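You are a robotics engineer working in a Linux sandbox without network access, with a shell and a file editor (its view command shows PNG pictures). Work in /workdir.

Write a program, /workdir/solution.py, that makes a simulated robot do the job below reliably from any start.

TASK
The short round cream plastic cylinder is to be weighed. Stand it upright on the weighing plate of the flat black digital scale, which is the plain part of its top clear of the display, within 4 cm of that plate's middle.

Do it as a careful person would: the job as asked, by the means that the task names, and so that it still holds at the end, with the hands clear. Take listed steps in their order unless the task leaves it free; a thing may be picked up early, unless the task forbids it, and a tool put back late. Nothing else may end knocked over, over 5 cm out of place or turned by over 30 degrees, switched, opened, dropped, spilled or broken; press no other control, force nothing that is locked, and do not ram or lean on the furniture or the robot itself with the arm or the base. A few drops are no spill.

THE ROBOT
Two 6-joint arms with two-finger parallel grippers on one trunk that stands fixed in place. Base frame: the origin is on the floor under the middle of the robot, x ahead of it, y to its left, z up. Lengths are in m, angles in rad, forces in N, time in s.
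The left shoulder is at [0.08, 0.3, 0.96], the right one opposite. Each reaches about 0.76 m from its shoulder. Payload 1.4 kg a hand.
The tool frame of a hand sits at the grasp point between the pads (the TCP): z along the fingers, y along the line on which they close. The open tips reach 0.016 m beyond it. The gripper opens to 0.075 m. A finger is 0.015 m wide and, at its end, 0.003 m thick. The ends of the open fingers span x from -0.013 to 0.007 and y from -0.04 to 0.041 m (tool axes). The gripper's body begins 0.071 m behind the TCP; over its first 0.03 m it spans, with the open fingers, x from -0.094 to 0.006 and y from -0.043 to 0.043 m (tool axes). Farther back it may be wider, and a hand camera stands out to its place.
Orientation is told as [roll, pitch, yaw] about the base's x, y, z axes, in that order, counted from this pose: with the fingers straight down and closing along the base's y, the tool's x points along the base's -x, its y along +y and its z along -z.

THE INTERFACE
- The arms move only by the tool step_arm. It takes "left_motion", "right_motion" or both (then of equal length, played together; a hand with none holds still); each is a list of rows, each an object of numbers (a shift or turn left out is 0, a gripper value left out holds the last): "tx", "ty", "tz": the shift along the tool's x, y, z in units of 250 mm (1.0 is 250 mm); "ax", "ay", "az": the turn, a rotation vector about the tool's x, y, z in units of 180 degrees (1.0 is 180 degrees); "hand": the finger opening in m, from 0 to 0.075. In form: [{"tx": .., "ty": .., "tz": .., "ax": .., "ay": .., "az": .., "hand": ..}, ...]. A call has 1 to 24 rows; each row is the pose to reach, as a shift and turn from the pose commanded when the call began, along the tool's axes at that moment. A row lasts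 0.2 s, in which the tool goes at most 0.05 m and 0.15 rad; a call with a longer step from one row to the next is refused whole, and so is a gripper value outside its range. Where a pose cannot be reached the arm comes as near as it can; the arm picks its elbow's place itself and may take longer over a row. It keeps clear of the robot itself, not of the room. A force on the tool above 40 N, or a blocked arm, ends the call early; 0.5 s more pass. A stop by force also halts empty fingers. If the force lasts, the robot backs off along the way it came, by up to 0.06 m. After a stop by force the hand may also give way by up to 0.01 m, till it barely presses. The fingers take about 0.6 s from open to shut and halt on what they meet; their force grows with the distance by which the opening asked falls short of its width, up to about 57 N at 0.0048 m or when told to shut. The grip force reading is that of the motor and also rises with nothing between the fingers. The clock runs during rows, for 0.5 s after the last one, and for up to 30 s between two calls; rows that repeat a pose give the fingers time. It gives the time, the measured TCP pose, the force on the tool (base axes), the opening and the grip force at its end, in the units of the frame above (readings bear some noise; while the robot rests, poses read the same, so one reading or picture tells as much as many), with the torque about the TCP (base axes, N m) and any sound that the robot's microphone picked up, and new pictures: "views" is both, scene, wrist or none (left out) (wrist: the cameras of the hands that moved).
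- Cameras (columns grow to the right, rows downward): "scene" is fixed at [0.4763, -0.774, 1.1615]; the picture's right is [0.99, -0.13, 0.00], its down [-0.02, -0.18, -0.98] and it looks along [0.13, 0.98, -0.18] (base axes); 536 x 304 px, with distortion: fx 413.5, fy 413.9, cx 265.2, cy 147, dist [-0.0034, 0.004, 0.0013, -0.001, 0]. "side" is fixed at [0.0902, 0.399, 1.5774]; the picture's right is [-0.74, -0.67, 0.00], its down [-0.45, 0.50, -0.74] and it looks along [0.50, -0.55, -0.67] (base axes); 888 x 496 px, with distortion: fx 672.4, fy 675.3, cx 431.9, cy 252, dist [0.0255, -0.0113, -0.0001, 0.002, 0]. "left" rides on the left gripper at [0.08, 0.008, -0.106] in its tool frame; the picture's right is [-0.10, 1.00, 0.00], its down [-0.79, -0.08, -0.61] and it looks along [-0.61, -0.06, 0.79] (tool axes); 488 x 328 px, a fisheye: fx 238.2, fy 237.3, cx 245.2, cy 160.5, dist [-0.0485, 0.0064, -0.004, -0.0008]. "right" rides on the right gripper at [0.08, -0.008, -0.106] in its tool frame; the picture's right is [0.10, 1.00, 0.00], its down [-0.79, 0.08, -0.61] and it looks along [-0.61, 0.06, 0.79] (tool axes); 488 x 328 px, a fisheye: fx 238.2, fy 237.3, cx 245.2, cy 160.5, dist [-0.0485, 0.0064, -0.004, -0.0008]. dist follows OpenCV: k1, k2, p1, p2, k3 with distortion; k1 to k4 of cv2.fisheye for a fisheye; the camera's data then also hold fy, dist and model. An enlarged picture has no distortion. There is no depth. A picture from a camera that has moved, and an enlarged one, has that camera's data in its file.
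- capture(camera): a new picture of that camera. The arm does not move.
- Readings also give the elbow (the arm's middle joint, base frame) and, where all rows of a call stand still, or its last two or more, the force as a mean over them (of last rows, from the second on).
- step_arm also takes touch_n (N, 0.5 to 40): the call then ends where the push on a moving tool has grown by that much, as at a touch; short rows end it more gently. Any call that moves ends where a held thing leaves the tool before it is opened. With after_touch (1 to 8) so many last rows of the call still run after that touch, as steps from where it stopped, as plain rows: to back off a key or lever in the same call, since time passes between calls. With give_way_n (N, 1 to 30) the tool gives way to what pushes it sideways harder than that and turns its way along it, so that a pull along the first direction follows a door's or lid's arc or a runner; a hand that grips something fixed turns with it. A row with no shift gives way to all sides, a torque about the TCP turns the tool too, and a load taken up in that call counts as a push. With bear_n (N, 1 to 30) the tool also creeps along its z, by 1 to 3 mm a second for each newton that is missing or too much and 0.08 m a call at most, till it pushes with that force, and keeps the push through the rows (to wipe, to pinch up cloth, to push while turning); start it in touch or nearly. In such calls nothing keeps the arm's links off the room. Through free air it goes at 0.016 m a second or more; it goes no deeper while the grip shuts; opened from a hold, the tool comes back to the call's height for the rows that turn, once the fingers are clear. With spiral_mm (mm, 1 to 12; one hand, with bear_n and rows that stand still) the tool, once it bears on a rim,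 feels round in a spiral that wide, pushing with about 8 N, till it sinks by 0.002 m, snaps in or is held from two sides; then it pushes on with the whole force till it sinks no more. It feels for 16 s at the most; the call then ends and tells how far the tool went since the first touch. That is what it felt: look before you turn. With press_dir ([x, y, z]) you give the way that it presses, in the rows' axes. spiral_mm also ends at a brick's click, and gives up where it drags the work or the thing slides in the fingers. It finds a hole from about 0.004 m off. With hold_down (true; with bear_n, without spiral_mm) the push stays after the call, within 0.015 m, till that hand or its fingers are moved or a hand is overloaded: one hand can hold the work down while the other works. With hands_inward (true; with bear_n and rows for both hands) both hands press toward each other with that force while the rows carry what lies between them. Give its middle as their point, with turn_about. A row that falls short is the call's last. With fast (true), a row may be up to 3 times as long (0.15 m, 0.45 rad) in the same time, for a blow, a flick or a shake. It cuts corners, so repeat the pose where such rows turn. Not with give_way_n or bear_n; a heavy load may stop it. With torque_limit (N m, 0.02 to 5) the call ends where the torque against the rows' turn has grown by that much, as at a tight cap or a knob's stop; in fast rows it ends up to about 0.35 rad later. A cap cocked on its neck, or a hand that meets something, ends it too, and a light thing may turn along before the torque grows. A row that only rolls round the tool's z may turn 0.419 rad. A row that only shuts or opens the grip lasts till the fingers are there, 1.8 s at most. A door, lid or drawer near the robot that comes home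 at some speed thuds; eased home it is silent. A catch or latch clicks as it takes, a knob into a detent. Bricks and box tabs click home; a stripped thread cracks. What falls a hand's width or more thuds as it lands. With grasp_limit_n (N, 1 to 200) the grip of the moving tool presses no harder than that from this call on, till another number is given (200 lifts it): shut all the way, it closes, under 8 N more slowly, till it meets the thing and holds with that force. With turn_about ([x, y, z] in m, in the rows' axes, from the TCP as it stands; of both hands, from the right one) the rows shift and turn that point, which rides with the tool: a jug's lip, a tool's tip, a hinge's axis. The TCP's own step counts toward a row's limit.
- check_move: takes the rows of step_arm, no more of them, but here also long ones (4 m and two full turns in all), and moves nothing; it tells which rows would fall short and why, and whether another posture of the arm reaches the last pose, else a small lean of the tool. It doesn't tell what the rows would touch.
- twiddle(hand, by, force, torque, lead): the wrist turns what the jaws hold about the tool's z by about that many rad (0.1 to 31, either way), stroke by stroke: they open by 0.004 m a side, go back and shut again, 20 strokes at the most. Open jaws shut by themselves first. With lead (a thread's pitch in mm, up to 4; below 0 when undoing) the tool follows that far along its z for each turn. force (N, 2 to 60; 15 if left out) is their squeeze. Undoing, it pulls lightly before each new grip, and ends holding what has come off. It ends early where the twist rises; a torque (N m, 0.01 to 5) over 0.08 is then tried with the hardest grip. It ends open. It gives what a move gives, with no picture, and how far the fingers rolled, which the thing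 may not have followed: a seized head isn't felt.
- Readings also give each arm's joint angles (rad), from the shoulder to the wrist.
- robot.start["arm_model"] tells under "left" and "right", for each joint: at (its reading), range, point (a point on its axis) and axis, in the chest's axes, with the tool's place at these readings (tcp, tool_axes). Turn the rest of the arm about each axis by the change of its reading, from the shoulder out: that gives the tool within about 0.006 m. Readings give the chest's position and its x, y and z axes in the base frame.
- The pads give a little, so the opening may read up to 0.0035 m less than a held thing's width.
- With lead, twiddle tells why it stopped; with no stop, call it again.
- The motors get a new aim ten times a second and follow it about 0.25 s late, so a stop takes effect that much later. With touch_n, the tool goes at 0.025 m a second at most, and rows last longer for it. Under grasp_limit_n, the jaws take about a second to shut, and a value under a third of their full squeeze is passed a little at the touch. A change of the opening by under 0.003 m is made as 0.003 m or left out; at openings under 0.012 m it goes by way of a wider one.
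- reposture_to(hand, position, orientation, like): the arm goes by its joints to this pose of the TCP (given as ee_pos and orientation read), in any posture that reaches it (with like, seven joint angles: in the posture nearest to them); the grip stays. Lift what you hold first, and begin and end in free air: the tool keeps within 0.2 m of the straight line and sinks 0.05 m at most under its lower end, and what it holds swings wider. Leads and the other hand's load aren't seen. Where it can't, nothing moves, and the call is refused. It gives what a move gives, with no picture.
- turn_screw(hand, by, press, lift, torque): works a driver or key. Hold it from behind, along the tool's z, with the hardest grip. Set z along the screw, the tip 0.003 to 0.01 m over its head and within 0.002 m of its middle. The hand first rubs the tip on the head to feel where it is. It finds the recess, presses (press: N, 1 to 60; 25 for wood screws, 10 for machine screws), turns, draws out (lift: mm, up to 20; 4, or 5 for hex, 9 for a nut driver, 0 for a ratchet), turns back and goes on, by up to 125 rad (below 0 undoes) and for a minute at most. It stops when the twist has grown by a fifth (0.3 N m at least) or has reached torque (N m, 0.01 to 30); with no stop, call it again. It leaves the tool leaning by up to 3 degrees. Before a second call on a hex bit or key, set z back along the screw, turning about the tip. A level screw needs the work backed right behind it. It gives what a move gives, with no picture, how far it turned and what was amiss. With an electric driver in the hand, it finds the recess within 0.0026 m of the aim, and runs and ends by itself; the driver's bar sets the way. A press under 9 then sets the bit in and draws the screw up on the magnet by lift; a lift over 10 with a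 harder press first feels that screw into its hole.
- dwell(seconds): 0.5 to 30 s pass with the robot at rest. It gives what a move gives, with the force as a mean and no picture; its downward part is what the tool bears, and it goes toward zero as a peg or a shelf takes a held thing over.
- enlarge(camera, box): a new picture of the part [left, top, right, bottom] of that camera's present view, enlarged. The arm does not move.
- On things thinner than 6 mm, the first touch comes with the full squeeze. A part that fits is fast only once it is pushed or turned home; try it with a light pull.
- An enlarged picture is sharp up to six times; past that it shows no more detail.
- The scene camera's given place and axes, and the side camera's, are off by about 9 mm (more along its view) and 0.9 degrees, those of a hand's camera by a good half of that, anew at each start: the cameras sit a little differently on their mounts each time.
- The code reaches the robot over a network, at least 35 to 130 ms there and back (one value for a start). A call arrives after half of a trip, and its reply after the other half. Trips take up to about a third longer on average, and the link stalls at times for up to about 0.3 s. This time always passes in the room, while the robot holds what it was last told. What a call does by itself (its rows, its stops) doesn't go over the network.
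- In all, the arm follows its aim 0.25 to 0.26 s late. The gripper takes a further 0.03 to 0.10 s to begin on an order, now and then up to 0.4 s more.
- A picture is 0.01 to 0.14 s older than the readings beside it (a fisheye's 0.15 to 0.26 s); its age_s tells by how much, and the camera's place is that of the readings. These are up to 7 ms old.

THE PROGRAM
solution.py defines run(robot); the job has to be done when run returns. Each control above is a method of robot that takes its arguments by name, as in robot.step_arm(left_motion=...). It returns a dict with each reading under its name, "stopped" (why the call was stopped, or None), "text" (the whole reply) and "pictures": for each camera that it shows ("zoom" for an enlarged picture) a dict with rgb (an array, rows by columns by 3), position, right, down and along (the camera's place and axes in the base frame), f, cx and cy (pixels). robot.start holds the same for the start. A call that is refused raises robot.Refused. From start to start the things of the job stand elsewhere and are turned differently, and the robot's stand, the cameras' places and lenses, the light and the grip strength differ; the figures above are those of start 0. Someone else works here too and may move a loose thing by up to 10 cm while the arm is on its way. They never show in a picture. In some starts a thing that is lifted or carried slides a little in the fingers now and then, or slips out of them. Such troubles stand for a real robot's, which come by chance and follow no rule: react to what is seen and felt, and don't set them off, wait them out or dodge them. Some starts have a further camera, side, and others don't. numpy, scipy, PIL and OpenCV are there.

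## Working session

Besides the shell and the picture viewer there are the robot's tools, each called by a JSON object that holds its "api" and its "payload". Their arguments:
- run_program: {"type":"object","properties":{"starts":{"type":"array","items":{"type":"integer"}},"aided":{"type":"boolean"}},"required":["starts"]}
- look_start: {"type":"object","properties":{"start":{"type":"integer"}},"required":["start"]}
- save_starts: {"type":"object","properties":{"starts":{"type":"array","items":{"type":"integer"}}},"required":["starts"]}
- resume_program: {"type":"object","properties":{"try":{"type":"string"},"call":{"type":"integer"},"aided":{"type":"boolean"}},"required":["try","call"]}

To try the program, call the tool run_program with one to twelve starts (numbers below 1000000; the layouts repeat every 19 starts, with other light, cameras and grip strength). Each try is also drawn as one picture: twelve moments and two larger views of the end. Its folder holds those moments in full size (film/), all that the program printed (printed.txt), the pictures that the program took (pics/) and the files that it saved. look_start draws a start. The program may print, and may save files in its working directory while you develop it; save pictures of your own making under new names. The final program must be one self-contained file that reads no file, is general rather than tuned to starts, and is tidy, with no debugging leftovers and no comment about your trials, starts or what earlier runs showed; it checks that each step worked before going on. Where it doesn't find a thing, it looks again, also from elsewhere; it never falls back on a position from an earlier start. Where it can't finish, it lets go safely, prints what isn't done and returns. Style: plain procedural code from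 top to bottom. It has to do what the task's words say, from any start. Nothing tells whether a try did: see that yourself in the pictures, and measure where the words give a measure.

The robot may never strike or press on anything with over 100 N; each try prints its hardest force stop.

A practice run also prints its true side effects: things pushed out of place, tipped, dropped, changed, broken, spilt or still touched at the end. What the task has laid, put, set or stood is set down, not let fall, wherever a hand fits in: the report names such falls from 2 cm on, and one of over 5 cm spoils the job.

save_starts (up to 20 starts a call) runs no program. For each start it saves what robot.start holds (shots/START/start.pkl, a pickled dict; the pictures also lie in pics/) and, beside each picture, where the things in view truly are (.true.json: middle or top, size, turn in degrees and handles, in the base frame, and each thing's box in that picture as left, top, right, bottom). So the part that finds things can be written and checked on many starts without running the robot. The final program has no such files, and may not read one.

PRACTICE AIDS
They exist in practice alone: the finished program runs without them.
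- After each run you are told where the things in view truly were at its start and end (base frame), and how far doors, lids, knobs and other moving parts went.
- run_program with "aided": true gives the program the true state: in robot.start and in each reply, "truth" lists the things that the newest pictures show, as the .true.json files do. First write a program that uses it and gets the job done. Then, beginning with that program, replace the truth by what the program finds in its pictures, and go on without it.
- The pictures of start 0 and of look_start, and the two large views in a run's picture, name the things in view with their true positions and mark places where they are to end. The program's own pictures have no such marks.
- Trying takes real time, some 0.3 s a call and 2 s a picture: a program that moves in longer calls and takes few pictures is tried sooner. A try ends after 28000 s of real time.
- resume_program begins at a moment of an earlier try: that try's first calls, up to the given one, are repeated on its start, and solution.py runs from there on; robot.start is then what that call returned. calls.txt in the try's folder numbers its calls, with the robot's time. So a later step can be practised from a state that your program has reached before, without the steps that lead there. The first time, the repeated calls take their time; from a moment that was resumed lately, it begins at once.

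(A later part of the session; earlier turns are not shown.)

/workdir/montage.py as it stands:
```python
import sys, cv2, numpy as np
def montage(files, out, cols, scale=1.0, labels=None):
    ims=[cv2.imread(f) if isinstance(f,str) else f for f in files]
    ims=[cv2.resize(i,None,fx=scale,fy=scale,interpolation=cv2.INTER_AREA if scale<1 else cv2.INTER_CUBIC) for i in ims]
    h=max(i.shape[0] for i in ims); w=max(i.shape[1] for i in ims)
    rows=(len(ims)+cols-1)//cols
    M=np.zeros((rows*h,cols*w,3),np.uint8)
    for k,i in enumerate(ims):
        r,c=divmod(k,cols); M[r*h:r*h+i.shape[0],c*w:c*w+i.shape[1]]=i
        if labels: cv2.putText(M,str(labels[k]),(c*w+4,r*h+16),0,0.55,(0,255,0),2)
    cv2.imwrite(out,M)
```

{"api": "run_program", "payload": {"starts": [1006,1007,1008,1009,1010,1011,1012,1013,1014,1015]}}

```text
start 1006: the program ran to its end; ended at 151 s after 114 calls; force stops 0; side effects: none; picture: runs/013_start1006/film.png
truly, at the start (base frame, m): nylon drift middle [0.628, -0.092, 0.877], turned -163.0 degrees; kitchen scale pan top [0.67, 0.118, 0.878], turned 0.0 degrees; pedal spanner middle [0.6, 0.305, 0.868], turned 2.0 degrees; 8 mm spanner middle [0.578, -0.35, 0.863], turned 90.0 degrees; 28 mm ball bearing middle [0.61, -0.22, 0.863], turned 0.0 degrees; socket middle [0.61, -0.335, 0.773], turned 0.0 degrees; socket middle [0.622, -0.285, 0.773], turned 30.0 degrees; bit tray middle [0.633, -0.285, 0.77], turned 0.0 degrees; adjustable spanner middle [0.595, 0.43, 0.773], turned 95.0 degrees; socket middle [0.634, -0.235, 0.773], turned 60.0 degrees; whip chain middle [0.628, -0.451, 0.864], turned to -0.0 degrees (shut -80.0, open 80.0); whip chain middle [0.659, -0.416, 0.864], turned to 0.0 degrees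 (shut -80.0, open 80.0); g clamp middle [0.65, 0.45, 0.873], turned 80.0 degrees; socket middle [0.61, -0.125, 0.773], turned 0.0 degrees; small tub middle [0.65, 0.165, 0.772], turned 0.0 degrees; socket middle [0.622, -0.075, 0.773], turned 30.0 degrees
truly, at the end (base frame, m): nylon drift middle [0.679, 0.119, 0.895], turned -144.0 degrees; kitchen scale pan top [0.67, 0.118, 0.878], turned 0.0 degrees; pedal spanner middle [0.6, 0.305, 0.868], turned 2.0 degrees; 8 mm spanner middle [0.578, -0.35, 0.863], turned 90.0 degrees; 28 mm ball bearing middle [0.61, -0.22, 0.863], turned 0.0 degrees; whip chain middle [0.601, -0.405, 0.864], turned to -0.0 degrees (shut -80.0, open 80.0); whip chain middle [0.6, -0.435, 0.864], turned to 0.0 degrees (shut -80.0, open 80.0); whip chain middle [0.628, -0.451, 0.864], turned to -0.0 degrees (shut -80.0, open 80.0); whip chain middle [0.659, -0.416, 0.864], turned to 0.0 degrees (shut -80.0, open 80.0); g clamp middle [0.65, 0.45, 0.873], turned 80.0 degrees; whip chain middle [0.657, -0.44, 0.864], turned to -0.0 degrees (shut -80.0, open 80.0); bit tray middle [0.633, -0.285, 0.77], turned 0.0 degrees; adjustable spanner middle [0.595, 0.43, 0.773], turned 95.0 degrees; kitchen scale middle [0.67, 0.1, 0.869], turned 0.0 degrees; pliers middle [0.698, -0.482, 0.868], turned -175.0 degrees; tape measure middle [0.78, 0.32, 0.893], turned 30.0 degrees
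truly, parts that move: whip chain turns from -80 (shut) to 80 (open) degrees: -0 at the start, -0 to -0 on the way, -0 at the end; whip chain turns from -80 (shut) to 80 (open) degrees: 0 at the start, 0 to 0 on the way, 0 at the end; kitchen scale tare button slides from 0 (shut) to 2 (open) mm: -0 at the start, -0 to -0 on the way, -0 at the end; whip chain turns from -80 (shut) to 80 (open) degrees: -0 at the start, -0 to -0 on the way, -0 at the end; whip chain turns from -80 (shut) to 80 (open) degrees: 0 at the start, 0 to 0 on the way, 0 at the end; whip chain turns from -80 (shut) to 80 (open) degrees: -0 at the start, -0 to -0 on the way, -0 at the end; upper jockey wheel turns from 0 (shut) to 360 (open) degrees: -0.1 at the start, -0.1 to -0.1 on the way, -0.1 at the end; derailleur cage turns from 0 (shut) to 100 (open) degrees: -0 at the start, -0 to -0 on the way, -0 at the end
The cylinder stands upright on the middle of the weighing plate.

start 1007: the program ran to its end; ended at 64 s after 50 calls; force stops 0; side effects: none; picture: runs/013_start1007/film.png
truly, at the start (base frame, m): nylon drift middle [0.533, -0.109, 0.877], turned 16.0 degrees; kitchen scale pan top [0.62, 0.118, 0.878], turned 0.0 degrees; pedal spanner middle [0.55, 0.305, 0.868], turned 2.0 degrees; 8 mm spanner middle [0.528, -0.35, 0.863], turned 90.0 degrees; 28 mm ball bearing middle [0.56, -0.22, 0.863], turned 0.0 degrees; socket middle [0.56, -0.335, 0.773], turned 0.0 degrees; whip chain middle [0.55, -0.435, 0.864], turned to 0.0 degrees (shut -80.0, open 80.0); socket middle [0.572, -0.285, 0.773], turned 30.0 degrees; bit tray middle [0.583, -0.285, 0.77], turned 0.0 degrees; adjustable spanner middle [0.545, 0.43, 0.773], turned 95.0 degrees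; whip chain middle [0.578, -0.451, 0.864], turned to -0.0 degrees (shut -80.0, open 80.0); whip chain middle [0.609, -0.416, 0.864], turned to 0.0 degrees (shut -80.0, open 80.0); g clamp middle [0.6, 0.45, 0.873], turned 80.0 degrees; small tub middle [0.6, 0.165, 0.772], turned 0.0 degrees; kitchen scale middle [0.62, 0.1, 0.869], turned 0.0 degrees; pliers middle [0.648, -0.482, 0.868], turned -175.0 degrees
truly, at the end (base frame, m): nylon drift middle [0.635, 0.113, 0.895], turned 39.0 degrees; kitchen scale pan top [0.62, 0.118, 0.878], turned 0.0 degrees; pedal spanner middle [0.55, 0.305, 0.868], turned 2.0 degrees; 8 mm spanner middle [0.528, -0.35, 0.863], turned 90.0 degrees; 28 mm ball bearing middle [0.56, -0.22, 0.863], turned 0.0 degrees; whip chain middle [0.551, -0.405, 0.864], turned to -0.0 degrees (shut -80.0, open 80.0); whip chain middle [0.55, -0.435, 0.864], turned to 0.0 degrees (shut -80.0, open 80.0); whip chain middle [0.578, -0.451, 0.864], turned to -0.0 degrees (shut -80.0, open 80.0); whip chain middle [0.609, -0.416, 0.864], turned to 0.0 degrees (shut -80.0, open 80.0); g clamp middle [0.6, 0.45, 0.873], turned 80.0 degrees; whip chain middle [0.607, -0.44, 0.864], turned to -0.0 degrees (shut -80.0, open 80.0); kitchen scale middle [0.62, 0.1, 0.869], turned 0.0 degrees; bit tray middle [0.583, -0.285, 0.77], turned 0.0 degrees; adjustable spanner middle [0.545, 0.43, 0.773], turned 95.0 degrees; tape measure middle [0.73, 0.32, 0.893], turned 30.0 degrees; pliers middle [0.648, -0.482, 0.868], turned -175.0 degrees
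truly, parts that move: whip chain turns from -80 (shut) to 80 (open) degrees: 0 at the start, 0 to 0 on the way, 0 at the end; whip chain turns from -80 (shut) to 80 (open) degrees: -0 at the start, -0 to -0 on the way, -0 at the end; whip chain turns from -80 (shut) to 80 (open) degrees: 0 at the start, 0 to 0 on the way, 0 at the end; kitchen scale tare button slides from 0 (shut) to 2 (open) mm: -0 at the start, -0 to -0 on the way, -0 at the end; whip chain turns from -80 (shut) to 80 (open) degrees: -0 at the start, -0 to -0 on the way, -0 at the end; whip chain turns from -80 (shut) to 80 (open) degrees: -0 at the start, -0 to -0 on the way, -0 at the end
The cylinder stands upright on the middle of the weighing plate.

start 1008: the program ran to its end; ended at 112 s after 86 calls; force stops 0; side effects: none; picture: runs/013_start1008/film.png
truly, at the start (base frame, m): nylon drift middle [0.562, -0.119, 0.877], turned -176.0 degrees; kitchen scale pan top [0.62, 0.118, 0.878], turned 0.0 degrees; pedal spanner middle [0.55, 0.305, 0.868], turned 2.0 degrees; 8 mm spanner middle [0.528, -0.35, 0.863], turned 90.0 degrees; 28 mm ball bearing middle [0.56, -0.22, 0.863], turned 0.0 degrees; whip chain middle [0.551, -0.405, 0.864], turned to -0.0 degrees (shut -80.0, open 80.0); socket middle [0.56, -0.335, 0.773], turned 0.0 degrees; whip chain middle [0.55, -0.435, 0.864], turned to 0.0 degrees (shut -80.0, open 80.0); socket middle [0.572, -0.285, 0.773], turned 30.0 degrees; bit tray middle [0.583, -0.285, 0.77], turned 0.0 degrees; adjustable spanner middle [0.545, 0.43, 0.773], turned 95.0 degrees; whip chain middle [0.578, -0.451, 0.864], turned to -0.0 degrees (shut -80.0, open 80.0); whip chain middle [0.609, -0.416, 0.864], turned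 to 0.0 degrees (shut -80.0, open 80.0); g clamp middle [0.6, 0.45, 0.873], turned 80.0 degrees; whip chain middle [0.607, -0.44, 0.864], turned to -0.0 degrees (shut -80.0, open 80.0); small tub middle [0.6, 0.165, 0.772], turned 0.0 degrees
truly, at the end (base frame, m): nylon drift middle [0.633, 0.117, 0.895], turned -132.0 degrees; kitchen scale pan top [0.62, 0.118, 0.878], turned 0.0 degrees; pedal spanner middle [0.55, 0.305, 0.868], turned 2.0 degrees; 8 mm spanner middle [0.528, -0.35, 0.863], turned 90.0 degrees; 28 mm ball bearing middle [0.56, -0.22, 0.863], turned 0.0 degrees; whip chain middle [0.551, -0.405, 0.864], turned to -0.0 degrees (shut -80.0, open 80.0); whip chain middle [0.55, -0.435, 0.864], turned to 0.0 degrees (shut -80.0, open 80.0); whip chain middle [0.609, -0.416, 0.864], turned to 0.0 degrees (shut -80.0, open 80.0); whip chain middle [0.578, -0.451, 0.864], turned to -0.0 degrees (shut -80.0, open 80.0); whip chain middle [0.607, -0.44, 0.864], turned to -0.0 degrees (shut -80.0, open 80.0); g clamp middle [0.6, 0.45, 0.873], turned 80.0 degrees; bit tray middle [0.583, -0.285, 0.77], turned 0.0 degrees; kitchen scale middle [0.62, 0.1, 0.869], turned 0.0 degrees; pliers middle [0.648, -0.482, 0.868], turned -175.0 degrees; tape measure middle [0.73, 0.32, 0.893], turned 30.0 degrees; chain whip middle [0.69, -0.375, 0.865], turned 2.0 degrees
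truly, parts that move: whip chain turns from -80 (shut) to 80 (open) degrees: -0 at the start, -0 to -0 on the way, -0 at the end; whip chain turns from -80 (shut) to 80 (open) degrees: 0 at the start, 0 to 0 on the way, 0 at the end; whip chain turns from -80 (shut) to 80 (open) degrees: -0 at the start, -0 to -0 on the way, -0 at the end; whip chain turns from -80 (shut) to 80 (open) degrees: 0 at the start, 0 to 0 on the way, 0 at the end; whip chain turns from -80 (shut) to 80 (open) degrees: -0 at the start, -0 to -0 on the way, -0 at the end; kitchen scale tare button slides from 0 (shut) to 2 (open) mm: -0 at the start, -0 to -0 on the way, -0 at the end; upper jockey wheel turns from 0 (shut) to 360 (open) degrees: -0.1 at the start, -0.1 to -0.1 on the way, -0.1 at the end; brake pad box lid turns from 0 (shut) to 150 (open) degrees: -0 at the start, -0 to -0 on the way, -0 at the end
The cylinder slipped out of the fingers.
The cylinder stands upright on the middle of the weighing plate.

start 1009: the program ran to its end; ended at 132 s after 99 calls; force stops 0; side effects: none; picture: runs/013_start1009/film.png
truly, at the start (base frame, m): nylon drift middle [0.586, -0.113, 0.877], turned -7.0 degrees; kitchen scale pan top [0.62, 0.118, 0.878], turned 0.0 degrees; pedal spanner middle [0.55, 0.305, 0.868], turned 2.0 degrees; 8 mm spanner middle [0.528, -0.35, 0.863], turned 90.0 degrees; 28 mm ball bearing middle [0.56, -0.22, 0.863], turned 0.0 degrees; whip chain middle [0.551, -0.405, 0.864], turned to -0.0 degrees (shut -80.0, open 80.0); socket middle [0.56, -0.335, 0.773], turned 0.0 degrees; whip chain middle [0.55, -0.435, 0.864], turned to 0.0 degrees (shut -80.0, open 80.0); bit tray middle [0.583, -0.285, 0.77], turned 0.0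 degrees; adjustable spanner middle [0.545, 0.43, 0.773], turned 95.0 degrees; whip chain middle [0.578, -0.451, 0.864], turned to -0.0 degrees (shut -80.0, open 80.0); whip chain middle [0.609, -0.416, 0.864], turned to 0.0 degrees (shut -80.0, open 80.0); whip chain middle [0.607, -0.44, 0.864], turned to -0.0 degrees (shut -80.0, open 80.0); g clamp middle [0.6, 0.45, 0.873], turned 80.0 degrees; small tub middle [0.6, 0.165, 0.772], turned 0.0 degrees; kitchen scale middle [0.62, 0.1, 0.869], turned 0.0 degrees
truly, at the end (base frame, m): nylon drift middle [0.631, 0.113, 0.895], turned 12.0 degrees; kitchen scale pan top [0.62, 0.118, 0.878], turned 0.0 degrees; pedal spanner middle [0.55, 0.305, 0.868], turned 2.0 degrees; 8 mm spanner middle [0.528, -0.35, 0.863], turned 90.0 degrees; 28 mm ball bearing middle [0.56, -0.22, 0.863], turned 0.0 degrees; whip chain middle [0.551, -0.405, 0.864], turned to -0.0 degrees (shut -80.0, open 80.0); whip chain middle [0.55, -0.435, 0.864], turned to 0.0 degrees (shut -80.0, open 80.0); whip chain middle [0.578, -0.451, 0.864], turned to -0.0 degrees (shut -80.0, open 80.0); whip chain middle [0.609, -0.416, 0.864], turned to 0.0 degrees (shut -80.0, open 80.0); whip chain middle [0.607, -0.44, 0.864], turned to -0.0 degrees (shut -80.0, open 80.0); g clamp middle [0.6, 0.45, 0.873], turned 80.0 degrees; bit tray middle [0.583, -0.285, 0.77], turned 0.0 degrees; kitchen scale middle [0.62, 0.1, 0.869], turned 0.0 degrees; adjustable spanner middle [0.545, 0.43, 0.773], turned 95.0 degrees; pliers middle [0.648, -0.482, 0.868], turned -175.0 degrees; tape measure middle [0.73, 0.32, 0.893], turned 30.0 degrees
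truly, parts that move: whip chain turns from -80 (shut) to 80 (open) degrees: -0 at the start, -0 to -0 on the way, -0 at the end; whip chain turns from -80 (shut) to 80 (open) degrees: 0 at the start, 0 to 0 on the way, 0 at the end; whip chain turns from -80 (shut) to 80 (open) degrees: -0 at the start, -0 to -0 on the way, -0 at the end; whip chain turns from -80 (shut) to 80 (open) degrees: 0 at the start, 0 to 0 on the way, 0 at the end; whip chain turns from -80 (shut) to 80 (open) degrees: -0 at the start, -0 to -0 on the way, -0 at the end; kitchen scale tare button slides from 0 (shut) to 2 (open) mm: -0 at the start, -0 to -0 on the way, -0 at the end; whip chain turns from -80 (shut) to 80 (open) degrees: -0 at the start, -0 to -0 on the way, -0 at the end; brake pad box lid turns from 0 (shut) to 150 (open) degrees: -0 at the start, -0 to -0 on the way, -0 at the end
The cylinder stands upright on the middle of the weighing plate.

start 1010: the program ran to its end; ended at 72 s after 60 calls; force stops 0; side effects: none; picture: runs/013_start1010/film.png
truly, at the start (base frame, m): nylon drift middle [0.554, -0.093, 0.877], turned 0.0 degrees; kitchen scale pan top [0.62, 0.118, 0.878], turned 0.0 degrees; pedal spanner middle [0.55, 0.305, 0.868], turned 2.0 degrees; 8 mm spanner middle [0.528, -0.35, 0.863], turned 90.0 degrees; 28 mm ball bearing middle [0.56, -0.22, 0.863], turned 0.0 degrees; whip chain middle [0.551, -0.405, 0.864], turned to -0.0 degrees (shut -80.0, open 80.0); socket middle [0.56, -0.335, 0.773], turned 0.0 degrees; whip chain middle [0.55, -0.435, 0.864], turned to 0.0 degrees (shut -80.0, open 80.0); bit tray middle [0.583, -0.285, 0.77], turned 0.0 degrees; whip chain middle [0.578, -0.451, 0.864], turned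 to -0.0 degrees (shut -80.0, open 80.0); adjustable spanner middle [0.545, 0.43, 0.773], turned 95.0 degrees; whip chain middle [0.609, -0.416, 0.864], turned to 0.0 degrees (shut -80.0, open 80.0); whip chain middle [0.607, -0.44, 0.864], turned to -0.0 degrees (shut -80.0, open 80.0); g clamp middle [0.6, 0.45, 0.873], turned 80.0 degrees; small tub middle [0.6, 0.165, 0.772], turned 0.0 degrees; kitchen scale middle [0.62, 0.1, 0.869], turned 0.0 degrees
truly, at the end (base frame, m): nylon drift middle [0.631, 0.115, 0.895], turned 24.0 degrees; kitchen scale pan top [0.62, 0.118, 0.878], turned 0.0 degrees; pedal spanner middle [0.55, 0.305, 0.868], turned 2.0 degrees; 8 mm spanner middle [0.528, -0.35, 0.863], turned 90.0 degrees; 28 mm ball bearing middle [0.56, -0.22, 0.863], turned 0.0 degrees; whip chain middle [0.551, -0.405, 0.864], turned to -0.0 degrees (shut -80.0, open 80.0); whip chain middle [0.55, -0.435, 0.864], turned to 0.0 degrees (shut -80.0, open 80.0); whip chain middle [0.578, -0.451, 0.864], turned to -0.0 degrees (shut -80.0, open 80.0); whip chain middle [0.609, -0.416, 0.864], turned to 0.0 degrees (shut -80.0, open 80.0); g clamp middle [0.6, 0.45, 0.873], turned 80.0 degrees; whip chain middle [0.607, -0.44, 0.864], turned to -0.0 degrees (shut -80.0, open 80.0); bit tray middle [0.583, -0.285, 0.77], turned 0.0 degrees; kitchen scale middle [0.62, 0.1, 0.869], turned 0.0 degrees; tape measure middle [0.73, 0.32, 0.893], turned 30.0 degrees; pliers middle [0.648, -0.482, 0.868], turned -175.0 degrees; chain whip middle [0.69, -0.375, 0.865], turned 2.0 degrees
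truly, parts that move: whip chain turns from -80 (shut) to 80 (open) degrees: -0 at the start, -0 to -0 on the way, -0 at the end; whip chain turns from -80 (shut) to 80 (open) degrees: 0 at the start, 0 to 0 on the way, 0 at the end; whip chain turns from -80 (shut) to 80 (open) degrees: -0 at the start, -0 to -0 on the way, -0 at the end; whip chain turns from -80 (shut) to 80 (open) degrees: 0 at the start, 0 to 0 on the way, 0 at the end; whip chain turns from -80 (shut) to 80 (open) degrees: -0 at the start, -0 to -0 on the way, -0 at the end; kitchen scale tare button slides from 0 (shut) to 2 (open) mm: -0 at the start, -0 to -0 on the way, -0 at the end
The cylinder stands upright on the middle of the weighing plate.

start 1011: the program ran to its end; ended at 62 s after 51 calls; force stops 0; side effects: none; picture: runs/013_start1011/film.png
truly, at the start (base frame, m): nylon drift middle [0.55, -0.132, 0.877], turned 156.0 degrees; kitchen scale pan top [0.62, 0.068, 0.878], turned 0.0 degrees; pedal spanner middle [0.55, 0.255, 0.868], turned 2.0 degrees; 28 mm ball bearing middle [0.56, -0.27, 0.863], turned 0.0 degrees; adjustable spanner middle [0.545, 0.38, 0.773], turned 95.0 degrees; g clamp middle [0.6, 0.4, 0.873], turned 80.0 degrees; bit tray middle [0.583, -0.335, 0.77], turned 0.0 degrees; whip chain middle [0.55, -0.485, 0.864], turned to 0.0 degrees (shut -80.0, open 80.0); whip chain middle [0.609, -0.466, 0.864], turned to 0.0 degrees (shut -80.0, open 80.0); whip chain middle [0.578, -0.501, 0.864], turned to -0.0 degrees (shut -80.0, open 80.0); whip chain middle [0.607, -0.49, 0.864], turned to -0.0 degrees (shut -80.0, open 80.0); bit tray middle [0.583, -0.115, 0.77], turned 0.0 degrees; small tub middle [0.6, 0.115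, 0.772], turned 0.0 degrees; derailleur middle [0.581, 0.553, 0.881], turned 170.0 degrees; upper jockey wheel middle [0.544, 0.589, 0.866], turned to -0.1 degrees (shut 0.0, open 360.0); tape measure middle [0.73, 0.27, 0.893], turned 30.0 degrees
truly, at the end (base frame, m): nylon drift middle [0.628, 0.065, 0.895], turned 174.0 degrees; kitchen scale pan top [0.62, 0.068, 0.878], turned 0.0 degrees; pedal spanner middle [0.55, 0.255, 0.868], turned 2.0 degrees; 28 mm ball bearing middle [0.56, -0.27, 0.863], turned 0.0 degrees; 8 mm spanner middle [0.528, -0.4, 0.863], turned 90.0 degrees; g clamp middle [0.6, 0.4, 0.873], turned 80.0 degrees; whip chain middle [0.551, -0.455, 0.864], turned to -0.0 degrees (shut -80.0, open 80.0); whip chain middle [0.55, -0.485, 0.864], turned to 0.0 degrees (shut -80.0, open 80.0); whip chain middle [0.609, -0.466, 0.864], turned to 0.0 degrees (shut -80.0, open 80.0); whip chain middle [0.578, -0.501, 0.864], turned to -0.0 degrees (shut -80.0, open 80.0); whip chain middle [0.607, -0.49, 0.864], turned to -0.0 degrees (shut -80.0, open 80.0); tape measure middle [0.73, 0.27, 0.893], turned 30.0 degrees; derailleur middle [0.581, 0.553, 0.881], turned 170.0 degrees; kitchen scale middle [0.62, 0.05, 0.869], turned 0.0 degrees; pedal middle [0.699, 0.464, 0.868], turned -20.0 degrees; chain whip middle [0.69, -0.425, 0.865], turned 2.0 degrees
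truly, parts that move: whip chain turns from -80 (shut) to 80 (open) degrees: 0 at the start, 0 to 0 on the way, 0 at the end; whip chain turns from -80 (shut) to 80 (open) degrees: 0 at the start, 0 to 0 on the way, 0 at the end; whip chain turns from -80 (shut) to 80 (open) degrees: -0 at the start, -0 to -0 on the way, -0 at the end; whip chain turns from -80 (shut) to 80 (open) degrees: -0 at the start, -0 to -0 on the way, -0 at the end; upper jockey wheel turns from 0 (shut) to 360 (open) degrees: -0.1 at the start, -0.1 to -0.1 on the way, -0.1 at the end; kitchen scale tare button slides from 0 (shut) to 2 (open) mm: -0 at the start, -0 to -0 on the way, -0 at the end; whip chain turns from -80 (shut) to 80 (open) degrees: -0 at the start, -0 to -0 on the way, -0 at the end; brake pad box lid turns from 0 (shut) to 150 (open) degrees: -0 at the start, -0 to -0 on the way, -0 at the end
The cylinder stands upright on the middle of the weighing plate.

start 1012: the program ran to its end; ended at 80 s after 58 calls; force stops 0; side effects: none; picture: runs/013_start1012/film.png
truly, at the start (base frame, m): nylon drift middle [0.52, -0.159, 0.878], turned -156.0 degrees; kitchen scale pan top [0.62, 0.118, 0.878], turned 0.0 degrees; pedal spanner middle [0.55, 0.305, 0.868], turned 2.0 degrees; 8 mm spanner middle [0.528, -0.35, 0.863], turned 90.0 degrees; 28 mm ball bearing middle [0.56, -0.22, 0.863], turned 0.0 degrees; whip chain middle [0.551, -0.405, 0.864], turned to -0.0 degrees (shut -80.0, open 80.0); socket middle [0.56, -0.335, 0.773], turned 0.0 degrees; whip chain middle [0.55, -0.435, 0.864], turned to 0.0 degrees (shut -80.0, open 80.0); socket middle [0.572, -0.285, 0.773], turned 30.0 degrees; bit tray middle [0.583, -0.285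, 0.77], turned 0.0 degrees; whip chain middle [0.578, -0.451, 0.864], turned to -0.0 degrees (shut -80.0, open 80.0); adjustable spanner middle [0.545, 0.43, 0.773], turned 95.0 degrees; whip chain middle [0.609, -0.416, 0.864], turned to 0.0 degrees (shut -80.0, open 80.0); whip chain middle [0.607, -0.44, 0.864], turned to -0.0 degrees (shut -80.0, open 80.0); g clamp middle [0.6, 0.45, 0.873], turned 80.0 degrees; small tub middle [0.6, 0.165, 0.772], turned 0.0 degrees
truly, at the end (base frame, m): nylon drift middle [0.634, 0.117, 0.895], turned -128.0 degrees; kitchen scale pan top [0.62, 0.118, 0.878], turned 0.0 degrees; pedal spanner middle [0.55, 0.305, 0.868], turned 2.0 degrees; 8 mm spanner middle [0.528, -0.35, 0.863], turned 90.0 degrees; 28 mm ball bearing middle [0.56, -0.22, 0.863], turned 0.0 degrees; whip chain middle [0.551, -0.405, 0.864], turned to -0.0 degrees (shut -80.0, open 80.0); whip chain middle [0.55, -0.435, 0.864], turned to 0.0 degrees (shut -80.0, open 80.0); whip chain middle [0.578, -0.451, 0.864], turned to -0.0 degrees (shut -80.0, open 80.0); whip chain middle [0.609, -0.416, 0.864], turned to 0.0 degrees (shut -80.0, open 80.0); g clamp middle [0.6, 0.45, 0.873], turned 80.0 degrees; whip chain middle [0.607, -0.44, 0.864], turned to -0.0 degrees (shut -80.0, open 80.0); kitchen scale middle [0.62, 0.1, 0.869], turned 0.0 degrees; bit tray middle [0.583, -0.285, 0.77], turned 0.0 degrees; adjustable spanner middle [0.545, 0.43, 0.773], turned 95.0 degrees; tape measure middle [0.73, 0.32, 0.893], turned 30.0 degrees; pliers middle [0.648, -0.482, 0.868], turned -175.0 degrees
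truly, parts that move: whip chain turns from -80 (shut) to 80 (open) degrees: -0 at the start, -0 to -0 on the way, -0 at the end; whip chain turns from -80 (shut) to 80 (open) degrees: 0 at the start, 0 to 0 on the way, 0 at the end; whip chain turns from -80 (shut) to 80 (open) degrees: -0 at the start, -0 to -0 on the way, -0 at the end; whip chain turns from -80 (shut) to 80 (open) degrees: 0 at the start, 0 to 0 on the way, 0 at the end; whip chain turns from -80 (shut) to 80 (open) degrees: -0 at the start, -0 to -0 on the way, -0 at the end; kitchen scale tare button slides from 0 (shut) to 2 (open) mm: -0 at the start, -0 to -0 on the way, -0 at the end
The cylinder stands upright on the middle of the weighing plate.

start 1013: the program ran to its end; ended at 61 s after 48 calls; force stops 0; side effects: none; picture: runs/013_start1013/film.png
truly, at the start (base frame, m): nylon drift middle [0.599, -0.057, 0.877], turned -138.0 degrees; kitchen scale pan top [0.67, 0.118, 0.878], turned 0.0 degrees; pedal spanner middle [0.6, 0.305, 0.868], turned 2.0 degrees; 8 mm spanner middle [0.578, -0.35, 0.863], turned 90.0 degrees; whip chain middle [0.601, -0.405, 0.864], turned to -0.0 degrees (shut -80.0, open 80.0); 28 mm ball bearing middle [0.61, -0.22, 0.863], turned 0.0 degrees; whip chain middle [0.6, -0.435, 0.864], turned to 0.0 degrees (shut -80.0, open 80.0); socket middle [0.61, -0.335, 0.773], turned 0.0 degrees; socket middle [0.622, -0.285, 0.773], turned 30.0 degrees; adjustable spanner middle [0.595, 0.43, 0.773], turned 95.0 degrees; bit tray middle [0.633, -0.285, 0.77], turned 0.0 degrees; socket middle [0.634, -0.235, 0.773], turned 60.0 degrees; whip chain middle [0.628, -0.451, 0.864], turned to -0.0 degrees (shut -80.0, open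 80.0); whip chain middle [0.659, -0.416, 0.864], turned to 0.0 degrees (shut -80.0, open 80.0); g clamp middle [0.65, 0.45, 0.873], turned 80.0 degrees; whip chain middle [0.657, -0.44, 0.864], turned to -0.0 degrees (shut -80.0, open 80.0)
truly, at the end (base frame, m): nylon drift middle [0.674, 0.121, 0.895], turned -120.0 degrees; kitchen scale pan top [0.67, 0.118, 0.878], turned 0.0 degrees; pedal spanner middle [0.6, 0.305, 0.868], turned 2.0 degrees; 8 mm spanner middle [0.578, -0.35, 0.863], turned 90.0 degrees; 28 mm ball bearing middle [0.61, -0.22, 0.863], turned 0.0 degrees; whip chain middle [0.601, -0.405, 0.864], turned to -0.0 degrees (shut -80.0, open 80.0); whip chain middle [0.6, -0.435, 0.864], turned to 0.0 degrees (shut -80.0, open 80.0); whip chain middle [0.628, -0.451, 0.864], turned to -0.0 degrees (shut -80.0, open 80.0); whip chain middle [0.659, -0.416, 0.864], turned to 0.0 degrees (shut -80.0, open 80.0); g clamp middle [0.65, 0.45, 0.873], turned 80.0 degrees; whip chain middle [0.657, -0.44, 0.864], turned to -0.0 degrees (shut -80.0, open 80.0); adjustable spanner middle [0.595, 0.43, 0.773], turned 95.0 degrees; bit tray middle [0.633, -0.285, 0.77], turned 0.0 degrees; kitchen scale middle [0.67, 0.1, 0.869], turned 0.0 degrees; pliers middle [0.698, -0.482, 0.868], turned -175.0 degrees; tape measure middle [0.78, 0.32, 0.893], turned 30.0 degrees
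truly, parts that move: whip chain turns from -80 (shut) to 80 (open) degrees: -0 at the start, -0 to -0 on the way, -0 at the end; whip chain turns from -80 (shut) to 80 (open) degrees: 0 at the start, 0 to 0 on the way, 0 at the end; whip chain turns from -80 (shut) to 80 (open) degrees: -0 at the start, -0 to -0 on the way, -0 at the end; whip chain turns from -80 (shut) to 80 (open) degrees: 0 at the start, 0 to 0 on the way, 0 at the end; whip chain turns from -80 (shut) to 80 (open) degrees: -0 at the start, -0 to -0 on the way, -0 at the end; kitchen scale tare button slides from 0 (shut) to 2 (open) mm: -0 at the start, -0 to -0 on the way, -0 at the end; brake pad box lid turns from 0 (shut) to 150 (open) degrees: -0 at the start, -0 to -0 on the way, -0 at the end
The cylinder stands upright on the middle of the weighing plate.

start 1014: the program ran to its end; ended at 149 s after 112 calls; force stops 0; side effects: none; picture: runs/013_start1014/film.png
truly, at the start (base frame, m): nylon drift middle [0.55, -0.111, 0.877], turned -101.0 degrees; kitchen scale pan top [0.62, 0.068, 0.878], turned 0.0 degrees; pedal spanner middle [0.55, 0.255, 0.868], turned 2.0 degrees; 8 mm spanner middle [0.528, -0.4, 0.863], turned 90.0 degrees; 28 mm ball bearing middle [0.56, -0.27, 0.863], turned 0.0 degrees; adjustable spanner middle [0.545, 0.38, 0.773], turned 95.0 degrees; socket middle [0.56, -0.385, 0.773], turned 0.0 degrees; g clamp middle [0.6, 0.4, 0.873], turned 80.0 degrees; bit tray middle [0.583, -0.335, 0.77], turned 0.0 degrees; whip chain middle [0.55, -0.485, 0.864], turned to 0.0 degrees (shut -80.0, open 80.0); whip chain middle [0.578, -0.501, 0.864], turned to -0.0 degrees (shut -80.0, open 80.0); bit tray middle [0.583, -0.115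, 0.77], turned 0.0 degrees; small tub middle [0.6, 0.115, 0.772], turned 0.0 degrees; derailleur middle [0.581, 0.553, 0.881], turned 170.0 degrees; upper jockey wheel middle [0.544, 0.589, 0.866], turned to -0.1 degrees (shut 0.0, open 360.0); tape measure middle [0.73, 0.27, 0.893], turned 30.0 degrees
truly, at the end (base frame, m): nylon drift middle [0.624, 0.069, 0.895], turned -84.0 degrees; kitchen scale pan top [0.62, 0.068, 0.878], turned 0.0 degrees; pedal spanner middle [0.55, 0.255, 0.868], turned 2.0 degrees; 28 mm ball bearing middle [0.56, -0.27, 0.863], turned 0.0 degrees; 8 mm spanner middle [0.528, -0.4, 0.863], turned 90.0 degrees; g clamp middle [0.6, 0.4, 0.873], turned 80.0 degrees; whip chain middle [0.551, -0.455, 0.864], turned to -0.0 degrees (shut -80.0, open 80.0); whip chain middle [0.55, -0.485, 0.864], turned to 0.0 degrees (shut -80.0, open 80.0); whip chain middle [0.609, -0.466, 0.864], turned to 0.0 degrees (shut -80.0, open 80.0); whip chain middle [0.578, -0.501, 0.864], turned to -0.0 degrees (shut -80.0, open 80.0); whip chain middle [0.607, -0.49, 0.864], turned to -0.0 degrees (shut -80.0, open 80.0); bit tray middle [0.583, -0.335, 0.77], turned 0.0 degrees; tape measure middle [0.73, 0.27, 0.893], turned 30.0 degrees; derailleur middle [0.581, 0.553, 0.881], turned 170.0 degrees; chain whip middle [0.69, -0.425, 0.865], turned 2.0 degrees; kitchen scale middle [0.62, 0.05, 0.869], turned 0.0 degrees
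truly, parts that move: whip chain turns from -80 (shut) to 80 (open) degrees: 0 at the start, 0 to 0 on the way, 0 at the end; whip chain turns from -80 (shut) to 80 (open) degrees: -0 at the start, -0 to -0 on the way, -0 at the end; upper jockey wheel turns from 0 (shut) to 360 (open) degrees: -0.1 at the start, -0.1 to -0.1 on the way, -0.1 at the end; kitchen scale tare button slides from 0 (shut) to 2 (open) mm: -0 at the start, -0 to -0 on the way, -0 at the end; whip chain turns from -80 (shut) to 80 (open) degrees: -0 at the start, -0 to -0 on the way, -0 at the end; whip chain turns from -80 (shut) to 80 (open) degrees: 0 at the start, 0 to 0 on the way, 0 at the end; whip chain turns from -80 (shut) to 80 (open) degrees: -0 at the start, -0 to -0 on the way, -0 at the end; pedal axle turns from 0 (shut) to 360 (open) degrees: -0 at the start, -0 to -0 on the way, -0 at the end
The cylinder stands upright on the middle of the weighing plate.

start 1015: the program ran to its end; ended at 63 s after 51 calls; force stops 0; side effects: none; picture: runs/013_start1015/film.png
truly, at the start (base frame, m): nylon drift middle [0.513, -0.162, 0.878], turned -77.0 degrees; kitchen scale pan top [0.62, 0.118, 0.878], turned 0.0 degrees; pedal spanner middle [0.55, 0.305, 0.868], turned 2.0 degrees; 8 mm spanner middle [0.528, -0.35, 0.863], turned 90.0 degrees; 28 mm ball bearing middle [0.56, -0.22, 0.863], turned 0.0 degrees; socket middle [0.56, -0.335, 0.773], turned 0.0 degrees; socket middle [0.572, -0.285, 0.773], turned 30.0 degrees; bit tray middle [0.583, -0.285, 0.77], turned 0.0 degrees; adjustable spanner middle [0.545, 0.43, 0.773], turned 95.0 degrees; whip chain middle [0.578, -0.451, 0.864], turned to -0.0 degrees (shut -80.0, open 80.0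); whip chain middle [0.609, -0.416, 0.864], turned to 0.0 degrees (shut -80.0, open 80.0); g clamp middle [0.6, 0.45, 0.873], turned 80.0 degrees; whip chain middle [0.607, -0.44, 0.864], turned to -0.0 degrees (shut -80.0, open 80.0); small tub middle [0.6, 0.165, 0.772], turned 0.0 degrees; kitchen scale middle [0.62, 0.1, 0.869], turned 0.0 degrees; pliers middle [0.648, -0.482, 0.868], turned -175.0 degrees
truly, at the end (base frame, m): nylon drift middle [0.637, 0.119, 0.895], turned -48.0 degrees; kitchen scale pan top [0.62, 0.118, 0.878], turned 0.0 degrees; pedal spanner middle [0.55, 0.305, 0.868], turned 2.0 degrees; 8 mm spanner middle [0.528, -0.35, 0.863], turned 90.0 degrees; 28 mm ball bearing middle [0.56, -0.22, 0.863], turned 0.0 degrees; whip chain middle [0.551, -0.405, 0.864], turned to -0.0 degrees (shut -80.0, open 80.0); whip chain middle [0.55, -0.435, 0.864], turned to 0.0 degrees (shut -80.0, open 80.0); whip chain middle [0.578, -0.451, 0.864], turned to -0.0 degrees (shut -80.0, open 80.0); whip chain middle [0.609, -0.416, 0.864], turned to 0.0 degrees (shut -80.0, open 80.0); g clamp middle [0.6, 0.45, 0.873], turned 80.0 degrees; whip chain middle [0.607, -0.44, 0.864], turned to -0.0 degrees (shut -80.0, open 80.0); kitchen scale middle [0.62, 0.1, 0.869], turned 0.0 degrees; bit tray middle [0.583, -0.285, 0.77], turned 0.0 degrees; tape measure middle [0.73, 0.32, 0.893], turned 30.0 degrees; pliers middle [0.648, -0.482, 0.868], turned -175.0 degrees; chain whip middle [0.69, -0.375, 0.865], turned 2.0 degrees
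truly, parts that move: whip chain turns from -80 (shut) to 80 (open) degrees: -0 at the start, -0 to -0 on the way, -0 at the end; whip chain turns from -80 (shut) to 80 (open) degrees: 0 at the start, 0 to 0 on the way, 0 at the end; whip chain turns from -80 (shut) to 80 (open) degrees: -0 at the start, -0 to -0 on the way, -0 at the end; kitchen scale tare button slides from 0 (shut) to 2 (open) mm: -0 at the start, -0 to -0 on the way, -0 at the end; whip chain turns from -80 (shut) to 80 (open) degrees: -0 at the start, -0 to -0 on the way, -0 at the end; whip chain turns from -80 (shut) to 80 (open) degrees: 0 at the start, 0 to 0 on the way, 0 at the end
The cylinder stands upright on the middle of the weighing plate.
```

```bash
cd /workdir; ls runs/013_start1008 runs/013_start1008/film | tr '\n' ' '; echo; sed -n 18,34p runs/013_start1008/calls.txt | cut -c1-170; cat > t25.py <<'E'
import glob,sys,cv2,numpy as np
from montage import montage
ims=[];lab=[]
for d in sorted(glob.glob('runs/%s_*'%sys.argv[1])):
    im=cv2.imread(sorted(glob.glob(d+'/pics/*zoom*.png'))[-1]); ims.append(cv2.resize(im,(220,220),interpolation=cv2.INTER_AREA)); lab.append(d[14:])
montage(ims,'v/a.png',5,1,lab)
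E
python t25.py 013
```

```text
runs/013_start1008: calls.txt film film.png pics printed.txt solution.py  runs/013_start1008/film: 00_0s.png 01_10s.png 02_22s.png 03_28s.png 04_39s.png 05_51s.png 06_64s.png 07_76s.png 08_87s.png 09_93s.png 10_106s.png 11_112s.png 
18 27.5 s step_arm
19 28.7 s step_arm
20 29.9 s dwell
21 30.0 s capture
22 30.4 s enlarge
23 32.0 s step_arm
24 33.1 s dwell
25 33.2 s capture
26 33.6 s enlarge
27 35.1 s step_arm
28 36.3 s step_arm
29 37.5 s step_arm
30 39.0 s step_arm
31 40.2 s step_arm
32 41.2 s step_arm
33 42.4 s step_arm
34 44.0 s step_arm
```

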